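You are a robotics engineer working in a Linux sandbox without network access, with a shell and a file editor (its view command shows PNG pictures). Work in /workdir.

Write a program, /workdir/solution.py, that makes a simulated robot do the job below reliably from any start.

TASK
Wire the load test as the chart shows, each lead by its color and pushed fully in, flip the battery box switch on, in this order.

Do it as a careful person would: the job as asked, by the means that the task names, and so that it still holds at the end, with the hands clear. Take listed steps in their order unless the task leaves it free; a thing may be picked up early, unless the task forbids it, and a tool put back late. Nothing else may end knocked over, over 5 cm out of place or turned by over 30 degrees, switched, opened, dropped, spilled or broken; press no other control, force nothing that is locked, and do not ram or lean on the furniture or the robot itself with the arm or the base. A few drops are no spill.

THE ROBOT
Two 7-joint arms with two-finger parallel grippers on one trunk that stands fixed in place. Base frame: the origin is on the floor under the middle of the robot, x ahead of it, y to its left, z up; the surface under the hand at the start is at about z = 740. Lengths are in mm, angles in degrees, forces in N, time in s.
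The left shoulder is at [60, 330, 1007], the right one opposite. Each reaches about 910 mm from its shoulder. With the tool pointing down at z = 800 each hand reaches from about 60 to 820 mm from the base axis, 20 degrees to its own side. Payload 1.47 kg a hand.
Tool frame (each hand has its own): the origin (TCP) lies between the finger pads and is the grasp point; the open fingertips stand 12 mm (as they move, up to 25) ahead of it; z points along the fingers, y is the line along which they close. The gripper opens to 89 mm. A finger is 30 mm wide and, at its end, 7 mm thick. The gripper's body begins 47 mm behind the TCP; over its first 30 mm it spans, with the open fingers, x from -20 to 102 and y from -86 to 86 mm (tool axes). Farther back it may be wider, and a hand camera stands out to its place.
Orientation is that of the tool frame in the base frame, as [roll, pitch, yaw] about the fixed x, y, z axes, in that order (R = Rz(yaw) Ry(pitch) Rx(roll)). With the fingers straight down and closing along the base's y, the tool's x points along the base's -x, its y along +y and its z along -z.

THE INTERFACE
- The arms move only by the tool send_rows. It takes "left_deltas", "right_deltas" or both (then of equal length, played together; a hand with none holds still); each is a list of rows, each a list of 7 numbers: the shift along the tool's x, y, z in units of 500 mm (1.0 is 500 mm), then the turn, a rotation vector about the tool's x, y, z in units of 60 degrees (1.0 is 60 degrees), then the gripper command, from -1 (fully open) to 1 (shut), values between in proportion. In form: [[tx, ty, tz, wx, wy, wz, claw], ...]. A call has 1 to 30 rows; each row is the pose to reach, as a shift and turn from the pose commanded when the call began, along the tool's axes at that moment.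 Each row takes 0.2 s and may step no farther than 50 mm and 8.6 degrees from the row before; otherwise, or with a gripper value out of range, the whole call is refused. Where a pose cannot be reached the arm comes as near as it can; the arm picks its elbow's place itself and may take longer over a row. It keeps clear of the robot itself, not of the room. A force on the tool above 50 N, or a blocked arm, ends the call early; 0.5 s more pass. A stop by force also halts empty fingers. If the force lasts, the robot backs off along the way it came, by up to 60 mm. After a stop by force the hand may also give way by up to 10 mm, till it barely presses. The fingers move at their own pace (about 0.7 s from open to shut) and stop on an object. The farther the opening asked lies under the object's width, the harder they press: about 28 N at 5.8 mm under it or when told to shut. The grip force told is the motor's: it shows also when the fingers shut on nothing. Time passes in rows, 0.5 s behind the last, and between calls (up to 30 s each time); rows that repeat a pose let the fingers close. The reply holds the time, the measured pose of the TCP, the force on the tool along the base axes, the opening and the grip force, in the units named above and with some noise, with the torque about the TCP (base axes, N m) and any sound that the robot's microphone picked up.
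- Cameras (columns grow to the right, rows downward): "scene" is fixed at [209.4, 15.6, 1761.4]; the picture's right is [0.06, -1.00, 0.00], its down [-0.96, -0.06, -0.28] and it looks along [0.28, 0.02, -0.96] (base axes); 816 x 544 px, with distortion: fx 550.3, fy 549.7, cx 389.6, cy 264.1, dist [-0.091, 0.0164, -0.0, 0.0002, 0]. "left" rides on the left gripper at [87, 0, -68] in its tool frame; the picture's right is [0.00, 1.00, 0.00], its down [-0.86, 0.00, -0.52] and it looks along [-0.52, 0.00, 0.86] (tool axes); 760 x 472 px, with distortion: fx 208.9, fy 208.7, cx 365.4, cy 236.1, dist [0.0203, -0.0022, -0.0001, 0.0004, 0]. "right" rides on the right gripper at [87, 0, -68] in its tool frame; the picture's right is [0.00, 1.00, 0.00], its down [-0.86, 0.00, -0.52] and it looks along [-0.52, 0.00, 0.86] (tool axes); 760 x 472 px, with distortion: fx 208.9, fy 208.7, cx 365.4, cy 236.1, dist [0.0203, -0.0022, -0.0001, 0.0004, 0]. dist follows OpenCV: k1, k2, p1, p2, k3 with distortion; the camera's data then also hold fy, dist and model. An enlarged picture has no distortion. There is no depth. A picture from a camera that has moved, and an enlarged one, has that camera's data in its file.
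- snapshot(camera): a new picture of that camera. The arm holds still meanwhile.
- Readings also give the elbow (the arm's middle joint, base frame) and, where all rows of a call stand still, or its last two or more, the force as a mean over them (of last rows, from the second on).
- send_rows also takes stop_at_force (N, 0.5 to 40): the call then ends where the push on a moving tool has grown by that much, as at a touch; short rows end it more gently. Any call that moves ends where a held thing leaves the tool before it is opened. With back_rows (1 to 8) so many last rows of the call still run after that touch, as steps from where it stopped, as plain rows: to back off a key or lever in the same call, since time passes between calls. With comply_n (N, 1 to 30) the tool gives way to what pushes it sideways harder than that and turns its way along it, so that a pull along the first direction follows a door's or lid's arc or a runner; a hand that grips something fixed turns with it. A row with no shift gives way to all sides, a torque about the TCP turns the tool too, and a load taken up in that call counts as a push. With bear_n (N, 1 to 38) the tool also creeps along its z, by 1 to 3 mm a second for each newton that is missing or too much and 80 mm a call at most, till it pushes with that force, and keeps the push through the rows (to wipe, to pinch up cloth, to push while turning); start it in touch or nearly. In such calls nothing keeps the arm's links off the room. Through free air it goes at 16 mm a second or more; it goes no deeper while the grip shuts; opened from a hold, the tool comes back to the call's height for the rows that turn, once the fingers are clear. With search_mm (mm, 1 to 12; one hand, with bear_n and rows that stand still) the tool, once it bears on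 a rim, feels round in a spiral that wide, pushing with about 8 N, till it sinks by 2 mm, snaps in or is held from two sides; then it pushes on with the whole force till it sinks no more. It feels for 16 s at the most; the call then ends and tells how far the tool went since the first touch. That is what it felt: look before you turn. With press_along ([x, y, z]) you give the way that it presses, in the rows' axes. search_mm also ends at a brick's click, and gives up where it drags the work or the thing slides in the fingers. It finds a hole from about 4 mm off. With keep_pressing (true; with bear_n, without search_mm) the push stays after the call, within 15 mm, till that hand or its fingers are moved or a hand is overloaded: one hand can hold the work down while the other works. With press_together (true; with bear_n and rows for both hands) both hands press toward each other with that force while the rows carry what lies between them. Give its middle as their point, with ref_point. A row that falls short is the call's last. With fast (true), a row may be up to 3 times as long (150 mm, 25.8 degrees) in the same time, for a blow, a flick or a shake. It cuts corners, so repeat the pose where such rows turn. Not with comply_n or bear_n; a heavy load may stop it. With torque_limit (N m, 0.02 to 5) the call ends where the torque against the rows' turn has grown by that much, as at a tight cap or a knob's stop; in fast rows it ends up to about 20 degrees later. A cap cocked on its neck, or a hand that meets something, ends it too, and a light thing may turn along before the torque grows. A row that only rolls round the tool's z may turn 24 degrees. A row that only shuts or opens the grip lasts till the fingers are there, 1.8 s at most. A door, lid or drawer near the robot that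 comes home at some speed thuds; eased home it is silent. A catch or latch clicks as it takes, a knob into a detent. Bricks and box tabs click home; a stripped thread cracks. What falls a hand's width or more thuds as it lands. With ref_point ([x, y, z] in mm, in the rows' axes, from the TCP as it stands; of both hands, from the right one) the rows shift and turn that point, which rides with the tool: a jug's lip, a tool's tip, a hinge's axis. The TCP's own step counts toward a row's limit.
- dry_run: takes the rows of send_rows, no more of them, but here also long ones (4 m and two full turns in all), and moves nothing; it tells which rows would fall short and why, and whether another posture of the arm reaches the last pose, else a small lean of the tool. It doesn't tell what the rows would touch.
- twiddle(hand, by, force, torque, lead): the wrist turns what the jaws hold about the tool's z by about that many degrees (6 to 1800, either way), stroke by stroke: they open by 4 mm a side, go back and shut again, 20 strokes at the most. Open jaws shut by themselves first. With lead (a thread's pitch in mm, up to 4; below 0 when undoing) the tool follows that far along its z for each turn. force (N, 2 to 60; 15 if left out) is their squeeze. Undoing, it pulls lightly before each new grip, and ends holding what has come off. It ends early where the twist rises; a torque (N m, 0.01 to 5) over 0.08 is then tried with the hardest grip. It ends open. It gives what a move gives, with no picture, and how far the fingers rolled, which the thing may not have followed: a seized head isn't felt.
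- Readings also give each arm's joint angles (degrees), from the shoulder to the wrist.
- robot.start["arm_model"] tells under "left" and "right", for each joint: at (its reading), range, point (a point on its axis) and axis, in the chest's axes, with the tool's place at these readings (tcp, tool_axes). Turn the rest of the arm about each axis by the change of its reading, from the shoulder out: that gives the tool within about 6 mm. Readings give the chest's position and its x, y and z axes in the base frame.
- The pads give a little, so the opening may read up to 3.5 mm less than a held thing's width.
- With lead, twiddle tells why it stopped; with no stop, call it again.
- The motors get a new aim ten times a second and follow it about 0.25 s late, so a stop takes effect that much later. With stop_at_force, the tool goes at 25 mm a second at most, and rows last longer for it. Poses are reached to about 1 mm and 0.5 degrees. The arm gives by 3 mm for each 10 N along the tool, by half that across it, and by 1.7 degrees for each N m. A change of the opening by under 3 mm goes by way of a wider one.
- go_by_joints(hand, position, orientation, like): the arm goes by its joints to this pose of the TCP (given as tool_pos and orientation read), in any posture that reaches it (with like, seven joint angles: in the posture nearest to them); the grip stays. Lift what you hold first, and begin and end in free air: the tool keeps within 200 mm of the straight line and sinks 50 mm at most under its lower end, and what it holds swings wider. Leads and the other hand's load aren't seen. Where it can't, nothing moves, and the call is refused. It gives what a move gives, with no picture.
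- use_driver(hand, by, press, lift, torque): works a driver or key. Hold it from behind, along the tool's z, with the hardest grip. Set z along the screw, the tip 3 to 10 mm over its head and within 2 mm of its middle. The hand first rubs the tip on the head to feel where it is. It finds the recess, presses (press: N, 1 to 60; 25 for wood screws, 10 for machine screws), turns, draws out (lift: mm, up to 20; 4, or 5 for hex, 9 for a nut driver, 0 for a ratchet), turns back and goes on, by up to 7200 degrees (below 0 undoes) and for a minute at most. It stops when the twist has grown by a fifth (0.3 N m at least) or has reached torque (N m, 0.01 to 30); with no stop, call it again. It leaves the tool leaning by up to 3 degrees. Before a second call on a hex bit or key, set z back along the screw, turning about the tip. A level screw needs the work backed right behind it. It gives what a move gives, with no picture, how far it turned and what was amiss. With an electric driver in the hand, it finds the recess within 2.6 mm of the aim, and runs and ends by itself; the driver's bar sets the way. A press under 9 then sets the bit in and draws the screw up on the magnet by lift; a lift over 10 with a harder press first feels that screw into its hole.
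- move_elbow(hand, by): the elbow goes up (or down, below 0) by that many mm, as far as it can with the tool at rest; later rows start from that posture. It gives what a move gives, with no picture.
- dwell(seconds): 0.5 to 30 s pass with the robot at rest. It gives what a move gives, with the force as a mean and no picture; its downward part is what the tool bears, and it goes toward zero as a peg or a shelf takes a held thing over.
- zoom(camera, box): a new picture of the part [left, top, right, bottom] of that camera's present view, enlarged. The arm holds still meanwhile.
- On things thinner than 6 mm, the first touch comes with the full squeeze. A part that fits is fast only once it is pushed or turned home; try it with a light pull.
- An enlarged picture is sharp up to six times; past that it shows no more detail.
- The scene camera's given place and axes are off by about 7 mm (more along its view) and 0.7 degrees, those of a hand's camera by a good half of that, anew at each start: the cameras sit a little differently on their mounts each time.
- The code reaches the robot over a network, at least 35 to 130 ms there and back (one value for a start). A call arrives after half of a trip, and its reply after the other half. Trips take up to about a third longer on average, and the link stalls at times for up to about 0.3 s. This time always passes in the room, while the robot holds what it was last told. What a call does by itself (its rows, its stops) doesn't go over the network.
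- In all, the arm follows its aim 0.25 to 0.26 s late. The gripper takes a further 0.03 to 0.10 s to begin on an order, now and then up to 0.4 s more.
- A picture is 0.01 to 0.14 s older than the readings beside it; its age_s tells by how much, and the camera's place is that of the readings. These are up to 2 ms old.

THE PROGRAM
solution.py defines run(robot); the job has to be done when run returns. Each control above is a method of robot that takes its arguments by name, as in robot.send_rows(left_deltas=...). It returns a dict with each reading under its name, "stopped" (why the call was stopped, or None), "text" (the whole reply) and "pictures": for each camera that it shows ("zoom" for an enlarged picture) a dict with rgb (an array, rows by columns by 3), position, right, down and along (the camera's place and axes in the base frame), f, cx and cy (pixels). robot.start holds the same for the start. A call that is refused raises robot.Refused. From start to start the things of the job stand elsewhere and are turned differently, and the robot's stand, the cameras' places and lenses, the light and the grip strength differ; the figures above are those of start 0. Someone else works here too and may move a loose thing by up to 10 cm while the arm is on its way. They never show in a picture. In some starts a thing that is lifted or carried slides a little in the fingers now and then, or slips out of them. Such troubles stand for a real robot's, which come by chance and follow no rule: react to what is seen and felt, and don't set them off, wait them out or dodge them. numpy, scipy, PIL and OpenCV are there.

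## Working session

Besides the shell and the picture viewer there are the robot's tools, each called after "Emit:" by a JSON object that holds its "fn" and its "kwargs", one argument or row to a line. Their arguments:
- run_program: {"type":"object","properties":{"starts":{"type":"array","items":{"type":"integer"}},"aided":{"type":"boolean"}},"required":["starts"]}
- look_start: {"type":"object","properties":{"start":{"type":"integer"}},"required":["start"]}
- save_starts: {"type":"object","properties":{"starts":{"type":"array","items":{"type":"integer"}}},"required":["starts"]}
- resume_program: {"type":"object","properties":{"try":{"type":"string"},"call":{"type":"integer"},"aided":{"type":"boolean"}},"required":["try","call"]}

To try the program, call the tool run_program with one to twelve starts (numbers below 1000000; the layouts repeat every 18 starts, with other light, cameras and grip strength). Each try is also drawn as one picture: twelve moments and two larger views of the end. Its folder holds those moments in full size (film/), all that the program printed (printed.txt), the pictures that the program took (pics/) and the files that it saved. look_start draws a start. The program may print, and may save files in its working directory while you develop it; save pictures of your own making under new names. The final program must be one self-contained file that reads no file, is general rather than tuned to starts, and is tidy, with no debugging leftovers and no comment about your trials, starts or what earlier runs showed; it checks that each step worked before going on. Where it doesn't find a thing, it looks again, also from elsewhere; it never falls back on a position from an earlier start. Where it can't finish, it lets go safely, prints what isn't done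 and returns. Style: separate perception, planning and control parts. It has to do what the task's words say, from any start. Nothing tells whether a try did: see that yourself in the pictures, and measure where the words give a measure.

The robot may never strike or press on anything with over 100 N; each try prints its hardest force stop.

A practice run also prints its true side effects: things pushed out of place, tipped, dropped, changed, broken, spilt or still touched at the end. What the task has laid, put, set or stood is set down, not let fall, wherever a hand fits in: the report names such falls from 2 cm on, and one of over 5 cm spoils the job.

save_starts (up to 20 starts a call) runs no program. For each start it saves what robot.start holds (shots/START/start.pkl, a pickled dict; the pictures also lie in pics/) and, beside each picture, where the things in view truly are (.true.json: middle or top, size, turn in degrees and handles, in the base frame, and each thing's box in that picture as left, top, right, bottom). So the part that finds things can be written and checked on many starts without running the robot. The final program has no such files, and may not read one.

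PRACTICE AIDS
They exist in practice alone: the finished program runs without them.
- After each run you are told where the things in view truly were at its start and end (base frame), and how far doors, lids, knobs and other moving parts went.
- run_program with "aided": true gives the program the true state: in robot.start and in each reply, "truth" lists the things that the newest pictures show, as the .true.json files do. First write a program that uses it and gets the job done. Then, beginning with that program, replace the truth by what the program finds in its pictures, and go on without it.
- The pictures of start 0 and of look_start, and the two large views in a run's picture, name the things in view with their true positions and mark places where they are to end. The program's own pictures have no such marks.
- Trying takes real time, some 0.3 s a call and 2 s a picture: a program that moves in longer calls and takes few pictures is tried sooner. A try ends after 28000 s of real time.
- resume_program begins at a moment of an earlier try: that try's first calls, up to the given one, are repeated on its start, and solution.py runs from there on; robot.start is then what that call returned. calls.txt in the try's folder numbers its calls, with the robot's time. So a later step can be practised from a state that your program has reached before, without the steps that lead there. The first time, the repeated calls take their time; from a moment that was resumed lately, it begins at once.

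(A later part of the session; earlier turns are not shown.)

```bash
cd /workdir && wc -l src/*.py dev/*.py && cat src/00_head.py src/10_view.py
```

```text
   102 src/00_head.py
    77 src/10_view.py
   193 src/11_boxes.py
   245 src/12_leads.py
    50 src/20_arm.py
   298 src/21_plan.py
   118 src/30_hand.py
   124 src/31_eyes.py
   188 src/32_work.py
   111 src/39_run.py
    32 dev/base.py
    13 dev/check.py
    21 dev/e1.py
    30 dev/e2.py
    42 dev/e3.py
    60 dev/e4.py
    76 dev/e5.py
     9 dev/e6.py
     8 dev/edit.py
    21 dev/evalp.py
    19 dev/geo.py
    19 dev/ins.py
    48 dev/lib.py
    15 dev/mont.py
     6 dev/push.py
    14 dev/replan.py
    16 dev/sum.py
    47 dev/wrap.py
  2002 total
"""Wire the converter load test as its chart shows, then switch the battery box on.

Lengths are in mm, angles in degrees, forces in N.  The parts of this file:
  1. the job and the measures of its things
  2. perception: pictures in, places out
  3. planning: places in, choices out
  4. control: the motions, and the checks that follow each of them
"""
from dataclasses import dataclass
from itertools import permutations, product

import cv2
import numpy as np
from scipy import ndimage
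from scipy.optimize import least_squares
from scipy.spatial.transform import Rotation

# ======================================================================================
# 1. The job and the measures of its things
# ======================================================================================

# The boxes, from the left, and their sockets, from the left, with the colour of each.
SOCKETS = {
    "battery": (("+", "red"), ("-", "black")),
    "ammeter": (("IN", "red"), ("OUT", "yellow")),
    "converter": (("IN-", "black"), ("IN+", "red"), ("OUT+", "red"), ("OUT-", "black")),
    "load": (("+", "red"), ("-", "black")),
}
CHART = {
    "red": (("battery", "+"), ("ammeter", "IN")),
    "black": (("battery", "-"), ("converter", "IN-")),
    "yellow": (("ammeter", "OUT"), ("converter", "IN+")),
    "orange": (("converter", "OUT+"), ("load", "+")),
    "blue": (("converter", "OUT-"), ("load", "-")),
}
COLOUR_OF = {socket: colour for colour, sockets in CHART.items() for socket in sockets}
BOX_WIDTH = {"battery": 113.0, "ammeter": 98.0, "converter": 168.0, "load": 108.0}
BOX_GAP = 25.0              # about this much lies between two boxes
SOCKET_PITCH = 40.0
SOCKET_HEIGHT = 42.0        # over the table
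SWITCH_HEIGHT = 87.0
ROCKER_ARM, ROCKER_DOWN = 11.0, 88.4            # where its right end, ON, is pressed, and how high that then lies
HOLE_RING, DISC_RADIUS = 2.8, 7.9

# A plug, measured from its middle toward its pin.
PLUG_TAIL, PLUG_FRONT, PIN_TIP, PLUG_RADIUS = -27.0, 11.0, 27.0, 5.5
PLUG_PROFILE = ((-27.1, -27.0, -17.1, -17.0), (2.0, 2.6, 4.4, PLUG_RADIUS))     # its radius along it
PIN_LENGTH = PIN_TIP - PLUG_FRONT
CABLE_LENGTH = 340.0

TABLE = 740.0
UP = np.array([0.0, 0.0, 1.0])
SIDE = {"left": 1.0, "right": -1.0}
FULL_GAP = 89.0
FINGER_WIDTH, FINGER_REACH = 30.0, 25.2         # the tips of nearly shut fingers stand this far ahead of the TCP
TOOL_TILT = 8.0                                 # keeps the gripper's body off the boxes
GATE = 60.0                                     # a plug is lined up this far short of its seat
EDGE_MARGIN = 92.0                              # no plug is laid nearer to the table's edge
CLUTTER_HEIGHT = 56.0                           # of the other things on the table
HAND_CAMERA = np.array([87.0, 0.0, -68.0])      # in the tool's frame


def heading(yaw, pitch=0.0):
    """The unit vector that points to this side and this much upward."""
    yaw, pitch = np.radians([yaw, pitch])
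    return np.array([np.cos(yaw) * np.cos(pitch), np.sin(yaw) * np.cos(pitch), np.sin(pitch)])


def yaw_of(vector):
    return float(np.degrees(np.arctan2(vector[1], vector[0])))


def wrap(angle):
    return (angle + 180.0) % 360.0 - 180.0


def norm(vector):
    return np.linalg.norm(vector, axis=-1)


def tool_axes(yaw, tilt, roll=0.0):
    """A tool that points down, its camera looking toward yaw, its fingers tilted forward."""
    lean = Rotation.from_euler("ZXY", [yaw, roll, -tilt], degrees=True).as_matrix()
    return lean @ np.diag([-1.0, 1.0, -1.0])


def turn_matrix(rotation_vector):
    return cv2.Rodrigues(np.radians(np.asarray(rotation_vector, float)))[0]


def turn_vector(matrix):
    return Rotation.from_matrix(matrix).as_rotvec(degrees=True)


def between(start, end, stride, swing=7.0):
    """Poses on the straight way from start to end, no more than stride and swing apart."""
    shift, turn = end[0] - start[0], turn_vector(start[1].T @ end[1])
    count = int(max(1, np.ceil(norm(shift) / stride), np.ceil(norm(turn) / swing)))
    return [(start[0] + shift * part, start[1] @ turn_matrix(turn * part))
            for part in np.arange(1, count + 1) / count]


# ======================================================================================
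# 2. Perception
# ======================================================================================

class View:
    """A picture and its camera; mount is how the camera truly sits (a shift and a turn)."""

    def __init__(self, picture, mount=np.zeros(6)):
        self.picture, self.rgb = picture, np.asarray(picture["rgb"])
        given = np.stack([picture["right"], picture["down"], picture["along"]], axis=1)
        given = Rotation.from_matrix(given).as_matrix()
        self.place = np.asarray(picture["position"], float) + given @ mount[:3]
        self.axes = given @ turn_matrix(mount[3:])
        self.focal = np.array([picture["f"], picture.get("fy", picture["f"])], float)
        self.centre = np.array([picture["cx"], picture["cy"]], float)
        self.lens = np.asarray(picture.get("dist", np.zeros(5)), float)

    def _distorted(self, flat):
        k1, k2, p1, p2, k3 = self.lens
        x, y = flat[..., 0], flat[..., 1]
        r2 = np.minimum(x * x + y * y, 6.0)
        radial = 1 + r2 * (k1 + r2 * (k2 + r2 * k3))
        return np.stack([x * radial + 2 * p1 * x * y + p2 * (r2 + 2 * x * x),
                         y * radial + 2 * p2 * x * y + p1 * (r2 + 2 * y * y)], axis=-1)

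    def pixels(self, points):
        local = (np.asarray(points, float) - self.place) @ self.axes
        flat = local[..., :2] / np.maximum(local[..., 2:], 1.0)
        return (self._distorted(flat) if self.lens.any() else flat) * self.focal + self.centre

    def rays(self, pixels):
        seen = (np.asarray(pixels, float) - self.centre) / self.focal
        flat = seen
        for _ in range(8 if self.lens.any() else 0):
            flat = flat + seen - self._distorted(flat)
        ray = np.concatenate([flat, np.ones_like(flat[..., :1])], axis=-1) @ self.axes.T
        return ray / norm(ray)[..., None]

    def slide(self, points, origin, normal=UP):
        """The points, moved along their lines of sight into a plane."""
        ray = np.asarray(points, float) - self.place
        return self.place + ray * (((origin - self.place) @ normal) / (ray @ normal))[..., None]

    def shows(self, points):
        pixels = self.pixels(points)
        return np.all((pixels >= 0) & (pixels <= np.array(self.rgb.shape[1::-1]) - 1), axis=-1)

    def sample(self, points, image=None):
        """What the picture (or an image laid over it) holds at a 2-D array of points."""
        image = self.rgb if image is None else image
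        pixels = self.pixels(points).astype(np.float32)
        return cv2.remap(image, pixels, None, cv2.INTER_LINEAR,
                         borderMode=cv2.BORDER_REPLICATE).astype(np.float32)


def lattice(origin, across, columns, down, rows):
    """Points in a plane, as an array of rows by columns."""
    return origin + np.asarray(rows)[:, None, None] * down + np.asarray(columns)[None, :, None] * across


def peak_of(curves):
    """Where each curve (last axis) is highest, in fractions of an index."""
    index = np.clip(curves.argmax(axis=-1), 1, curves.shape[-1] - 2)
    before, top, after = (np.take_along_axis(curves, (index + k)[..., None], -1)[..., 0] for k in (-1, 0, 1))
    return index + np.clip(0.5 * (after - before) / np.maximum(2 * top - before - after, 1e-6), -1, 1)


def colour_masks(rgb):
    """For each lead's colour but black, the pixels that have it."""
    hue, saturation, value = np.moveaxis(cv2.cvtColor(np.float32(rgb) / 255, cv2.COLOR_RGB2HSV), -1, 0)
    vivid = (saturation > 0.38) & (saturation * value > 0.09)
    return {"red": vivid & ((hue > 340) | (hue < 12)),
            "orange": vivid & (hue >= 12) & (hue < 36),
            "yellow": vivid & (hue >= 36) & (hue < 68),
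            "blue": vivid & (hue > 205) & (hue < 245)}
```

```bash
cd /workdir && cat src/20_arm.py src/21_plan.py
```

```text
# ======================================================================================
# 3. Planning
# ======================================================================================

class Arm:
    """An arm's kinematics, to foresee where the joints go as the tool moves."""

    ELBOW_OUT = np.array([-50.0, 52.0, 80.0, 115.0, -60.0, 62.0, -125.0])

    def __init__(self, model, chest, chest_axes):
        chest, chest_axes = np.asarray(chest, float), np.asarray(chest_axes, float)
        self.rest, self.limits = np.array(model["at"], float), np.array(model["range"], float)
        self.points = chest + np.array(model["point"]) @ chest_axes
        self.axes = np.array(model["axis"]) @ chest_axes
        self.tool = (chest + np.array(model["tcp"]) @ chest_axes, (np.array(model["tool_axes"]) @ chest_axes).T)

    def chain(self, joints):
        """The tool's pose, and a point and the axis of each joint."""
        turn, shift, points, axes = np.eye(3), np.zeros(3), [], []
        for point, axis, change in zip(self.points, self.axes, joints - self.rest):
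            points.append(turn @ point + shift)
            axes.append(turn @ axis)
            own = turn_matrix(axis * change)
            shift, turn = shift + turn @ (point - own @ point), turn @ own
        return (turn @ self.tool[0] + shift, turn @ self.tool[1]), np.array(points), np.array(axes)

    def _toward(self, joints, goal):
        """The least change of the free joints that brings the tool toward a pose."""
        pose, points, axes = self.chain(joints)
        rates = np.vstack([np.radians(np.cross(axes, pose[0] - points)).T, 5 * axes.T])
        miss = np.concatenate([goal[0] - pose[0], 5 * turn_vector(goal[1] @ pose[1].T)])
        low, high = self.limits.T + np.array([[2.0], [-2.0]])
        for _ in range(2):
            moved = joints + rates.T @ np.linalg.solve(rates @ rates.T + 0.05 * np.eye(6), miss)
            stuck = ((moved < low) & (joints <= low)) | ((moved > high) & (joints >= high))
            if not stuck.any():
                break
            rates = rates * ~stuck
        return np.clip(moved, low, high), norm(miss)

    def follow(self, joints, poses):
        """The joints after straight moves through the poses; None where the arm can't follow."""
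        for goal in poses:
            for pose in between(self.chain(joints)[0], goal, 40.0, 10.0) + [goal] * 3:
                joints, miss = self._toward(joints, pose)
            if miss > 1.0 or joints[3] < 32.0:
                return None
        return joints


@dataclass(eq=False)
class Grasp:
    """A hold on a plug, or on the cable behind it; along tells where, from the plug's middle."""
    plug: Plug
    along: float
    place: np.ndarray
    yaw: float
    opening: float
    tilt: float

    @property
    def on_cable(self):
        return self.along < PLUG_TAIL

    @property
    def pose(self):
        axes = tool_axes(self.yaw, self.tilt)
        place = self.place - axes[:, 2] * (FINGER_REACH - 4.0)
        return place + UP * max(0.0, TABLE - lowest_point((place, axes))), axes

    def carrying(self, goal):
        """The tool's pose that brings the plug to a goal."""
        turn = turn_matrix(UP * wrap(goal.yaw - self.plug.yaw))
        return goal.centre + turn @ (self.pose[0] - self.plug.centre), turn @ self.pose[1]


@dataclass
class Move:
    """A plug goes into a socket or, with none named, to a better place on the table."""
    hand: str
    grasp: Grasp
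    goal: Plug
    lift: float
    socket: tuple = None

    @property
    def begins_in_hole(self):
        return self.socket is not None and norm(self.grasp.plug.centre - self.goal.centre) < PIN_LENGTH + 4


def lowest_point(pose):
    """The height of the lower corner of the fingertips."""
    place, axes = pose
    return place[2] + FINGER_REACH * axes[2, 2] - FINGER_WIDTH / 2 * abs(axes[2, 0])


def gripper_points(pose, opening):
    """Points on the underside of the gripper and of its camera."""
    flanks = [(x, side * (opening / 2 + out), FINGER_REACH - rise) for x in (-17, 0, 17) for side in (-1, 0, 1)
              for out, rise in ((8, 0), (18, 42), (36, 54), (54, 68), (60, 90))]
    camera = [(x, y, -50) for x in (70, 110) for y in (-22, 22)]
    return pose[0] + np.array(flanks + camera) @ pose[1].T


def seated_plug(boxes, colour, socket, out=0.0):
    """The plug as it sits in a socket, or this far out of it."""
    box = boxes[socket[0]]
    return Plug(colour, box.socket(socket[1]) - box.inward * (PLUG_FRONT + out), box.yaw)


def distance_to_patch(points, place, yaw, half_length, half_width):
    """How far each point lies from a rectangle, as seen from above."""
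    offsets = points - place
    along, across = np.abs(offsets @ heading(yaw)) - half_length, np.abs(offsets @ heading(yaw + 90)) - half_width
    return np.hypot(along.clip(0), across.clip(0)) + np.maximum(along, across).clip(None, 0)


class Planner:
    """Chooses the next move, so that no lead comes to lie on a plug that is still to be taken."""

    def __init__(self, boxes, relief, loose, wired, reaches, history):
        self.boxes, self.relief, self.loose, self.wired = boxes, relief, loose, wired
        self.reaches, self.history = reaches, history
        self.clouds = {colour: relief.cloud(colour) for colour in CHART}
        for plug in loose + [seated_plug(boxes, COLOUR_OF[socket], socket) for socket in wired]:
            along = np.arange(PLUG_TAIL, PIN_TIP + 1, 2)
            flank = np.outer(np.where(along > PLUG_FRONT, 2, np.interp(along, *PLUG_PROFILE)), heading(plug.yaw + 90))
            self.clouds[plug.colour] = np.concatenate([self.clouds[plug.colour], plug.at(along) + flank,
                                                       plug.at(along) - flank])
        self.loops = {colour: self._loop(colour) for colour in CHART}
        self.tracks = {plug: relief.trace(plug, 190) for plug in loose}
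        self.grasps = {plug: self._grasps(plug) for plug in loose}

    # -- What lies in the way

    def _loop(self, colour):
        """The line that a lead will take once both its plugs are in."""
        left, right = (seated_plug(self.boxes, colour, socket) for socket in CHART[colour])
        part = np.linspace(0, 1, 40)[:, None]
        weights = np.hstack([(1 - part) ** 3, 3 * part * (1 - part) ** 2, 3 * part ** 2 * (1 - part), part ** 3])
        for bulge in range(60, 260, 4):
            bow = weights @ [left.at(PLUG_TAIL), left.at(PLUG_TAIL - bulge), right.at(PLUG_TAIL - bulge), right.at(PLUG_TAIL)]
            if norm(np.diff(bow, axis=0)).sum() > CABLE_LENGTH - 12:
                break
        return np.float32([point[:2] for point in (left.at(PLUG_FRONT), *bow, right.at(PLUG_FRONT))])

    def clearance(self, colour, plug):
        """By how much a lead, once wired, would leave a plug free; below 0 it lies round it or too close."""
        return min(-cv2.pointPolygonTest(self.loops[colour], tuple(plug.at(along)[:2]), True) - gap
                   for along, gap in ((-20.0, 19), (0.0, 19), (PIN_TIP, 0)))

    def sweeps(self, colour, plug):
        """Whether a lead would pass over a plug on the way to its sockets."""
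        hull = cv2.convexHull(np.float32(np.concatenate([self.loops[colour], self.clouds[colour][:, :2]])))
        return cv2.pointPolygonTest(hull, tuple(plug.centre[:2]), False) > 0

    def obstacles(self, plug, own_length=40.0):
        """Points on all leads, but for this plug and so much of the cable behind it."""
        own = np.array([*plug.at(np.arange(PLUG_TAIL - 8, PIN_TIP, 3))]
                       + [place for place, _ in self.tracks[plug][:int(own_length / 4)]])
        cloud = self.clouds[plug.colour]
        rest = cloud[norm(cloud[:, None, :2] - own[None, :, :2]).min(axis=1) > 9.5]
        return np.concatenate([rest, [[0.0, 0.0, TABLE]]] + [self.clouds[c] for c in CHART if c != plug.colour])

    def has_headroom(self, pose, opening):
        """Whether the gripper stays clear of the boxes and of the other things on the table."""
        points = gripper_points(pose, opening)
        if np.any(self.relief.at(self.relief.clutter, points) & (points[:, 2] < TABLE + CLUTTER_HEIGHT)):
            return False
        return all(distance_to_patch(points, box.middle + 50 * box.inward, box.yaw, 50, BOX_WIDTH[name] / 2).min() > 4
                   for name, box in self.boxes.items())

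    # -- Holds

    def _grasps(self, plug):
        """The holds for which the fingers have room, the best first."""
        holds = [Grasp(plug, along, plug.at(along), plug.yaw, opening, TOOL_TILT + np.clip(plug.pitch, -8, 0))
                 for along in np.arange(-23.0, 18.0, 3) for opening in (18.0, 14.5)]
        holds += [Grasp(plug, PLUG_TAIL - 4 * (index + 1), place, yaw, 11.0, 0.0)
                  for index, (place, yaw) in enumerate(self.tracks[plug]) if index >= 3 and index % 2]
        rated, obstacles = [], self.obstacles(plug)
        for hold in holds:
            if hold.on_cable:
                obstacles = self.obstacles(plug, PLUG_TAIL - hold.along + 36)
            rise = (obstacles[:, 2] - hold.place[2]).clip(0)
            free = distance_to_patch(obstacles - np.outer(rise, -hold.pose[1][:, 2]), hold.place, hold.yaw,
                                     FINGER_WIDTH / 2, hold.opening / 2 + 7 + 0.12 * rise)
            free = free[obstacles[:, 2] > min(hold.place[2] - 13, TABLE + 20) - 0.1].min(initial=99)
            if free > 1.0 and self.has_headroom(hold.pose, hold.opening) and self.history.allows(hold):
                rated.append((0.25 * abs(hold.along + 8) - min(free, 4) - 0.6 * (hold.opening > 15), hold))
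        return [hold for _, hold in sorted(rated, key=lambda pair: pair[0])]

    def firm_grasps(self, plug):
        """The holds that leave the pin's end of the plug free and will stand the push."""
        return [hold for hold in self.grasps[plug] if -18 < hold.along <= -5 and plug.centre[2] < TABLE + 10]

    # -- The order of the work

    def pairs(self, colour):
        """The loose plugs of a lead that may go in next, each with its socket, the best first.

        A plug should neither pass over its twin nor drag it along, nor should the legs end up crossed."""
        plugs = sorted((plug for plug in self.loose if plug.colour == colour), key=lambda plug: -plug.at(-40.0)[1])
        seats = {socket: seated_plug(self.boxes, colour, socket) for socket in CHART[colour] if socket not in self.wired}
        rated = []
        for (rank, plug), (place, socket) in product(enumerate(plugs), enumerate(seats)):
            cost = norm(seats[socket].centre - plug.centre) / 1000
            for twin in plugs[:rank] + plugs[rank + 1:]:
                passes = (1 - 2 * rank) * (seats[socket].centre[1] - twin.centre[1]) < 25
                drag = norm(seats[socket].at(PLUG_TAIL) - twin.at(PLUG_TAIL)) - (CABLE_LENGTH - 65)
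                cost += 20 * passes + 1.5 * (rank != place) + max(drag, 0) / 12
            rated.append((cost, plug, socket))
        rated.sort(key=lambda choice: choice[0])
        return [(plug, socket) for cost, plug, socket in rated if cost < rated[0][0] + 3]

    def orders(self):
        """The best order of the leads for each lead that could come next, the best first."""
        colours = [colour for colour in CHART if self.pairs(colour)]
        harm = {(colour, plug): 1.0 if self.clearance(colour, plug) < 0 else 0.6 * self.sweeps(colour, plug)
                for colour in colours for plug in self.loose}
        start = {colour: 2.5 * (not self.firm_grasps(self.pairs(colour)[0][0]))
                 + 1.2 * sum(not self.firm_grasps(plug) for plug in self.loose if plug.colour == colour)
                 - 5 * any(socket in self.wired for socket in CHART[colour]) for colour in colours}

        def cost(order):
            harms = [[harm[colour, plug] for colour in order[:order.index(plug.colour)]] for plug in self.loose]
            return start[order[0]] + sum(0.7 * max(each, default=0) + 0.3 * sum(each) for each in harms)

        best = {}
        for order in sorted(permutations(colours), key=cost) if colours else ():
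            best.setdefault(order[0], order)
        return list(best.values())

    # -- Moves

    def _hands(self, grasp, goal):
        """The hands that can do a move, the handier first."""
        lean = (grasp.place[1] + goal.centre[1]) / 2 + 2 * wrap(grasp.yaw)
        taking, leaving = grasp.pose, grasp.carrying(goal)
        way = [(taking[0] + UP * 120, taking[1]), taking, (leaving[0] + 12 * goal.axis, leaving[1])]
        return (name for name in sorted(SIDE, key=lambda name: -SIDE[name] * lean) if self.reaches(name, way))

    def _lift(self, obstacles, start, end):
        """How high the fingertips must be to pass over all that lies between two places."""
        near = distance_to_patch(obstacles, (start + end) / 2, yaw_of(end - start), norm((end - start)[:2]) / 2, 19) < 0
        return obstacles[near, 2].max(initial=TABLE) - TABLE + 8

    def insertions(self, plug, socket):
        goal = seated_plug(self.boxes, plug.colour, socket)
        for grasp in self.firm_grasps(plug)[:1]:
            lift = self._lift(self.obstacles(plug, 190), grasp.place, goal.at(-GATE))
            for hand in self._hands(grasp, goal):
                yield Move(hand, grasp, goal, float(np.clip(lift, SOCKET_HEIGHT, 60)), socket)

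    def _spots(self, plug, earlier):
        """Free places for a plug, with a cost for each; the loops of the earlier leads should miss them.

        A plug springs back a little when it is let go, so a wide berth is worth a longer way."""
        relief, obstacles = self.relief, self.obstacles(plug, 190)[::3]
        twins = [other for other in self.loose if other.colour == plug.colour and other is not plug]
        ends = twins + [seated_plug(self.boxes, plug.colour, s) for s in CHART[plug.colour] if s in self.wired]
        done = [colour for colour in CHART if all(socket in self.wired for socket in CHART[colour])]
        face = min(box.middle[0] for box in self.boxes.values())
        yaw = float(np.clip(plug.yaw, -30, 30))
        ahead, aside = heading(yaw), heading(yaw + 90)
        for x, y in product(np.arange(relief.edge + EDGE_MARGIN, face - 70, 8), plug.centre[1] + np.arange(-160, 161, 8)):
            spot = Plug(plug.colour, np.array([x, y, TABLE + PLUG_RADIUS]), yaw)
            berth = min([self.clearance(colour, spot) for colour in earlier], default=99)
            if (berth < 4 or relief.at(relief.room, spot.centre) < 55
                    or any(norm(end.at(PLUG_TAIL) - spot.at(PLUG_TAIL)) > CABLE_LENGTH - 90 for end in ends)
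                    or any((spot.centre - twin.centre) @ aside * np.sign((plug.centre - twin.centre) @ aside) < 36
                           for twin in twins)):
                continue
            free, way = distance_to_patch(obstacles, spot.centre, yaw, 28, 16).min(), spot.centre - plug.centre
            if free > 4:
                yield (abs(way @ ahead) + 1.5 * abs(way @ aside) + 3 * max(0, 20 - free) + 4 * max(0, 22 - berth)
                       + 120 * any(self.clearance(colour, spot) < 0 for colour in done)), spot

    def shifts(self, plug, earlier=()):
        """Moves that lay a plug where it can be taken later."""
        obstacles = self.obstacles(plug, 190)
        over = obstacles[distance_to_patch(obstacles, plug.at(-10.0), plug.yaw, 37, 3) < 0]
        pinned = np.sum(over[:, 2] > plug.centre[2] + 3) > 2
        spots = sorted(self._spots(plug, earlier), key=lambda pair: pair[0])
        for grasp in self.grasps[plug]:
            tries = 0
            for _, spot in spots:
                goal, shift = spot, spot.centre - plug.centre
                if grasp.on_cable:
                    goal = Plug(plug.colour, spot.centre, plug.yaw)
                    limit = 100 if grasp.along > -70 else 35
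                    if norm(shift) < 25 or abs(wrap(yaw_of(shift) - yaw_of(grasp.place - plug.centre))) > limit:
                        continue
                end = grasp.carrying(goal)
                lift = self._lift(obstacles, grasp.place, end[0] + end[1][:, 2] * FINGER_REACH)
                if (pinned or grasp.on_cable) and lift > 15 + grasp.place[2] - plug.centre[2]:
                    continue
                if self.has_headroom(end, grasp.opening):
                    for hand in self._hands(grasp, goal):
                        yield Move(hand, grasp, goal, lift if pinned or grasp.on_cable else max(lift, 18.0))
                    tries += 1
                    if tries > 5:
                        break

    def pushes(self, plug, socket):
        """Moves that push a plug home whose pin is in its hole."""
        goal, grasp = seated_plug(self.boxes, plug.colour, socket), Grasp(plug, -9.0, plug.at(-9.0), plug.yaw, 18.0, TOOL_TILT)
        return (Move(hand, grasp, goal, SOCKET_HEIGHT, socket) for hand in self._hands(grasp, goal))

    def moves(self, half_in):
        """All moves that lead on, the best first; half_in tells which sockets have a plug that isn't home."""
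        for socket, plug in half_in.items():
            yield from self.pushes(plug, socket)
        orders = self.orders()
        for careful in (True, False):
            for order in orders:
                first = order[0]
                in_the_way = [plug for plug in self.loose if plug.colour != first and self.clearance(first, plug) < 0]
                for plug in in_the_way if careful else ():
                    if self.history.shifts[plug.colour] < 4:
                        yield from self.shifts(plug, order[:order.index(plug.colour)])
                for plug, socket in self.pairs(first):
                    yield from self.insertions(plug, socket)
                for plug, _ in self.pairs(first):
                    if not careful or self.history.shifts[first] < 6:
                        yield from self.shifts(plug)


class History:
    """What has been tried, so that a hold that failed isn't tried over and over."""

    def __init__(self):
        self.failed = []
        self.shifts = dict.fromkeys(CHART, 0)
        self.rounds = self.blanks = 0

    def begin(self, move):
        self.failed.append(move.grasp)

    def finish(self, move):
        self.failed.remove(move.grasp)
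        self.shifts[move.goal.colour] += move.socket is None

    def allows(self, grasp):
        return sum(norm(grasp.place - other.place) < 5 and norm(grasp.plug.centre - other.plug.centre) < 5
                   for other in self.failed) < 2
```

```bash
cd /workdir && cat src/30_hand.py src/31_eyes.py
```

```text
# ======================================================================================
# 4. Control
# ======================================================================================

class Setback(Exception):
    """A step did not work."""


class Hand:
    """One arm with its gripper and its camera."""

    def __init__(self, robot, name):
        start = robot.start
        self.robot, self.name, self.reading = robot, name, start
        self.arm = Arm(start["arm_model"][name], start["chest position"], start["chest axes"])
        self.aim = self.pose
        self.opening = self.gap
        self.mount = np.zeros(6)
        self.heard = []
        self._first = (self.pose, View(start["pictures"][name]))

    def _read(self, key):
        return np.array(self.reading[f"{self.name}_{key}"], float)

    @property
    def pose(self):
        return self._read("tool_pos"), Rotation.from_euler("xyz", self._read("orientation"), degrees=True).as_matrix()

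    @property
    def joints(self):
        return self._read("joint angles")

    @property
    def force(self):
        return self._read("mean force" if f"{self.name}_mean force" in self.reading else "wrist_force")

    @property
    def gap(self):
        return float(self._read("finger_gap"))

    @property
    def fingers(self):
        """The corners of a block round each finger."""
        place, axes = self.pose
        return [place + np.array([[x, side * (self.gap / 2 + y), z] for x in (-17, 17)
                                  for y, z in ((-1.5, 27), (9, 27), (-1.5, -20), (22, -20))]) @ axes.T for side in (-1, 1)]

    def _take(self, reading):
        self.reading = reading
        self.heard += [line for line in reading["text"].split("\n") if line.startswith("heard")]

    def has_heard(self, sound):
        return any(sound in line for line in self.heard)

    def move(self, *poses, opening=None, stride=35.0, rest=0, **options):
        """Go straight through the poses, stride mm a row; tell why it stopped, if it did."""
        self.opening = self.opening if opening is None else opening
        claw = float(np.clip(1 - 2 * self.opening / FULL_GAP, -1, 1))
        way = []
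        for start, end in zip((self.aim,) + poses, poses or (self.aim,)):
            way += between(start, end, stride)
        way += way[-1:] * rest
        for first in range(0, len(way), 30):
            place, axes = self.aim
            rows = [[*map(float, axes.T @ (p - place) / 500), *map(float, turn_vector(axes.T @ a) / 60), claw]
                    for p, a in way[first:first + 30]]
            self._take(self.robot.send_rows(**{f"{self.name}_deltas": rows}, **options))
            self.aim = way[first:first + 30][-1]
            if self.reading["stopped"] or "bear_n" in options:
                self.aim = self.pose
                return self.reading["stopped"]
        return None

    def go(self, *poses, **options):
        """A move through free air."""
        stopped = self.move(*poses, **options)
        if stopped:
            raise Setback(f"the {self.name} hand was stopped: {stopped}")

    def shifted(self, shift):
        return self.aim[0] + shift, self.aim[1]

    def settle(self, *poses, **options):
        """A move through free air that ends at rest; later moves count from where it truly ends."""
        self.go(*poses, rest=2, **options)
        self.aim = self.pose

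    def take_posture(self, pose):
        """Go to a pose in free air with the elbow out, far from the joints' limits."""
        joints = self.arm.follow(Arm.ELBOW_OUT, [pose])
        self.reading = self.robot.go_by_joints(
            hand=self.name, position=pose[0].tolist(), like=joints.tolist(),
            orientation=Rotation.from_matrix(pose[1]).as_euler("xyz", degrees=True).tolist())
        self.aim = pose if norm(pose[0] - self.pose[0]) < 5 else self.pose

    def snapshot(self):
        return View(self.robot.snapshot(camera=self.name)["pictures"][self.name], self.mount)

    def zoom(self, points):
        """An enlarged picture that holds these points."""
        (place, axes), first = self._first
        pixels = View(first.picture, self.mount).pixels((points - self.pose[0]) @ self.pose[1] @ axes.T + place)
        frame = np.array(first.rgb.shape[1::-1], float)
        size = frame * np.clip((np.ptp(pixels, axis=0) / frame).max(), 1 / 6, 1.0)
        corner = np.clip((pixels.min(axis=0) + pixels.max(axis=0) - size) / 2, 0, frame - size)
        return self.zoom_box((*corner, *(corner + size)))

    def zoom_past_fingers(self):
        """An enlarged picture of the part of the view that the fingers leave free."""
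        first = self._first[1]
        half = 1.08 * first.focal[0]
        return self.zoom_box((first.centre[0] - half, 0, first.centre[0] + half, 2 * half * len(first.rgb) / len(first.rgb[0])))

    def zoom_box(self, box):
        reply = self.robot.zoom(camera=self.name, box=[int(round(edge)) for edge in box])
        return View(reply["pictures"]["zoom"], self.mount)


def viewing_pose(point, yaw, tilt, distance, sight=45.0):
    """The tool's pose from which its camera sees a point this far off, sight degrees off the tool's z."""
    axes = tool_axes(yaw, tilt)
    return point - axes @ (HAND_CAMERA + distance * heading(180, 90 - sight)), axes


class Lookout:
    """Carries the hand cameras round and keeps what they have found."""

    def __init__(self, robot, hands):
        self.robot, self.hands = robot, hands
        self.boxes, self.prints = {}, {}
        self.centre = np.mean([hand.pose[0] for hand in hands.values()], axis=0) * [1, 0, 0] + [150, 0, TABLE]

    def park(self, hand):
        """Take a hand out of the other one's way, and back into its usual posture."""
        pose = self.centre + [-150, 400 * SIDE[hand.name], 280], tool_axes(0, 0)
        clear = hand.shifted(UP * max(0.0, TABLE + 170 - hand.aim[0][2]))
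        hand.go(clear, pose, opening=18, stride=45, rest=1)
        if np.abs(hand.joints - hand.arm.follow(Arm.ELBOW_OUT, [pose])).max() > 30:
            hand.take_posture(pose)

    def _sight(self, hand, guess, yaw, tilt, distance, margin=35):
        hand.settle(viewing_pose(guess.middle, guess.yaw + yaw, tilt, distance), opening=FULL_GAP)
        view = hand.zoom(guess.front(margin + 5))
        return view, find_box(view, guess, margin)

    def _search(self, hand, guesses):
        """Find a box near one of the guesses, from several sides if need be; tell how it was seen."""
        for (yaw, tilt, distance, margin), guess in product(
                ((0, 8, 290, 35), (18, 15, 300, 50), (-18, 15, 300, 50), (0, 20, 330, 90)), guesses):
            view, found = self._sight(hand, guess, yaw, tilt, distance, margin)
            if found:
                self.boxes[guess.name] = found[0]
                self.prints[guess.name] = print_on_front(view, found[0])[0]
                return view.picture, guess.name, found[1]
        raise Setback(f"the {guesses[0].name} box was not found")

    def _battery_guesses(self):
        left = self.hands["left"]
        for place in ([380.0, 260.0, 1080.0], [420.0, 120.0, 1120.0], [420.0, 400.0, 1120.0]):
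            left.settle((np.array(place), tool_axes(0, 10)))
            guesses = yellow_boxes(left.snapshot())
            if guesses:
                return guesses[:2]
        raise Setback("the battery box was not found")

    def find_boxes(self):
        """Find the four boxes, and from their sockets how each hand's camera sits."""
        for name, hand in self.hands.items():
            hand.take_posture((np.array([380.0, 260 * SIDE[name], 1080.0]), tool_axes(0, 10)))
        guesses = self._battery_guesses()
        self.centre = guesses[0].middle + [0, -220, -SOCKET_HEIGHT]
        self.park(self.hands["right"])
        names = list(SOCKETS)
        for hand, own in zip(self.hands.values(), (names[:3], names[2:])):
            sightings, side = [], SIDE[hand.name]
            for name in own:
                if name != "battery":
                    guesses = [self.boxes.get(name) or self.boxes[names[names.index(name) - 1]].neighbour(name)]
                sightings.append(self._search(hand, guesses))
                for angle in ((30 * side, 15, 250), (-25 * side, 8, 230), (0, 8, 190)) if name == own[1] else ():
                    view, found = self._sight(hand, self.boxes[name], *angle)
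                    sightings += [(view.picture, name, found[1])] if found else []
            hand.mount, fitted, rms = calibrate(sightings, self.boxes)
            print(hand.name, len(sightings), hand.mount, rms)
            self.boxes.update(fitted)
            for picture, name, _ in sightings[::-1]:
                self.prints[name] = print_on_front(View(picture, hand.mount), fitted[name])[0]
            self.park(hand)
        self.centre = np.mean([box.middle for box in self.boxes.values()], axis=0) - UP * SOCKET_HEIGHT

    def _follow_boxes(self, views):
        for name, box in self.boxes.items():
            nearest = sorted(views, key=lambda view: abs(view.place[1] - box.middle[1]))
            for margin, view in product((25.0, 110.0), nearest[:2]):
                found, match = follow_box(view, box, self.prints[name], margin, np.arange(-21, 22, 3))
                if match > 0.28 + margin / 1000:
                    self.boxes[name] = found
                    break
            print("   box", name, found.middle, round(found.yaw, 1), round(match, 2))

    def survey(self, offset=np.zeros(3)):
        """Look the table over from six places, see where the boxes stand now, and give the relief."""
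        shots = []
        for name, hand in self.hands.items():
            for back, out, tilt in ((265, 300, 6), (265, 70, 6), (120, 170, -15)):
                axes = tool_axes(0, tilt)
                eye = self.centre + [-back, out * SIDE[name], 330] + offset
                hand.go((eye - axes @ HAND_CAMERA, axes), stride=45, rest=2)
                shots.append((hand.zoom_past_fingers(), hand.fingers))
            self.park(hand)
        self._follow_boxes([view for view, _ in shots if view.place[0] < self.centre[0] - 190])
        solids = [box.bulk for box in self.boxes.values()]
        return Relief([LeadView(view, solids + fingers) for view, fingers in shots],
                      self.centre + [-380, -430, 0], self.centre + [40, 460, 0])

    def inspect(self, expected):
        """Look down on the sockets, once more where an expected plug doesn't show; give the plug in each."""
        found = {}
        for hand, names in zip(self.hands.values(), (list(SOCKETS)[:2], list(SOCKETS)[2:])):
            for name, tilt in product(names, (-15, -5)):
                box, sockets = self.boxes[name], [(name, label) for label, _ in SOCKETS[name]]
                if tilt == -15 or any(socket in expected and socket not in found for socket in sockets):
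                    hand.settle(viewing_pose(box.middle - box.inward * 20, box.yaw, tilt, 270, 20), stride=45)
                    view = hand.zoom(np.concatenate([box.front(25), box.front(25) - box.inward * 60]))
                    plugs = {socket: plug_in_socket(view, seated_plug(self.boxes, COLOUR_OF[socket], socket))
                             for socket in sockets}
                    found.update({socket: plug for socket, plug in plugs.items() if plug})
            self.park(hand)
        return found

    def find_rocker(self, hand):
        """The middle of the battery box's switch."""
        battery = self.boxes["battery"]
        top = battery.middle + battery.inward * 25 + UP * (SWITCH_HEIGHT - SOCKET_HEIGHT)
        for tilt, distance in ((-10, 200), (0, 240), (-15, 280)):
            hand.settle(viewing_pose(top, battery.yaw, tilt, distance, 15), opening=0)
            rocker = find_switch(hand.zoom(top + np.array([[-35, -50, 0], [35, 50, 0]])), battery)
            if rocker is not None:
                return rocker
        raise Setback("the switch was not found")
```

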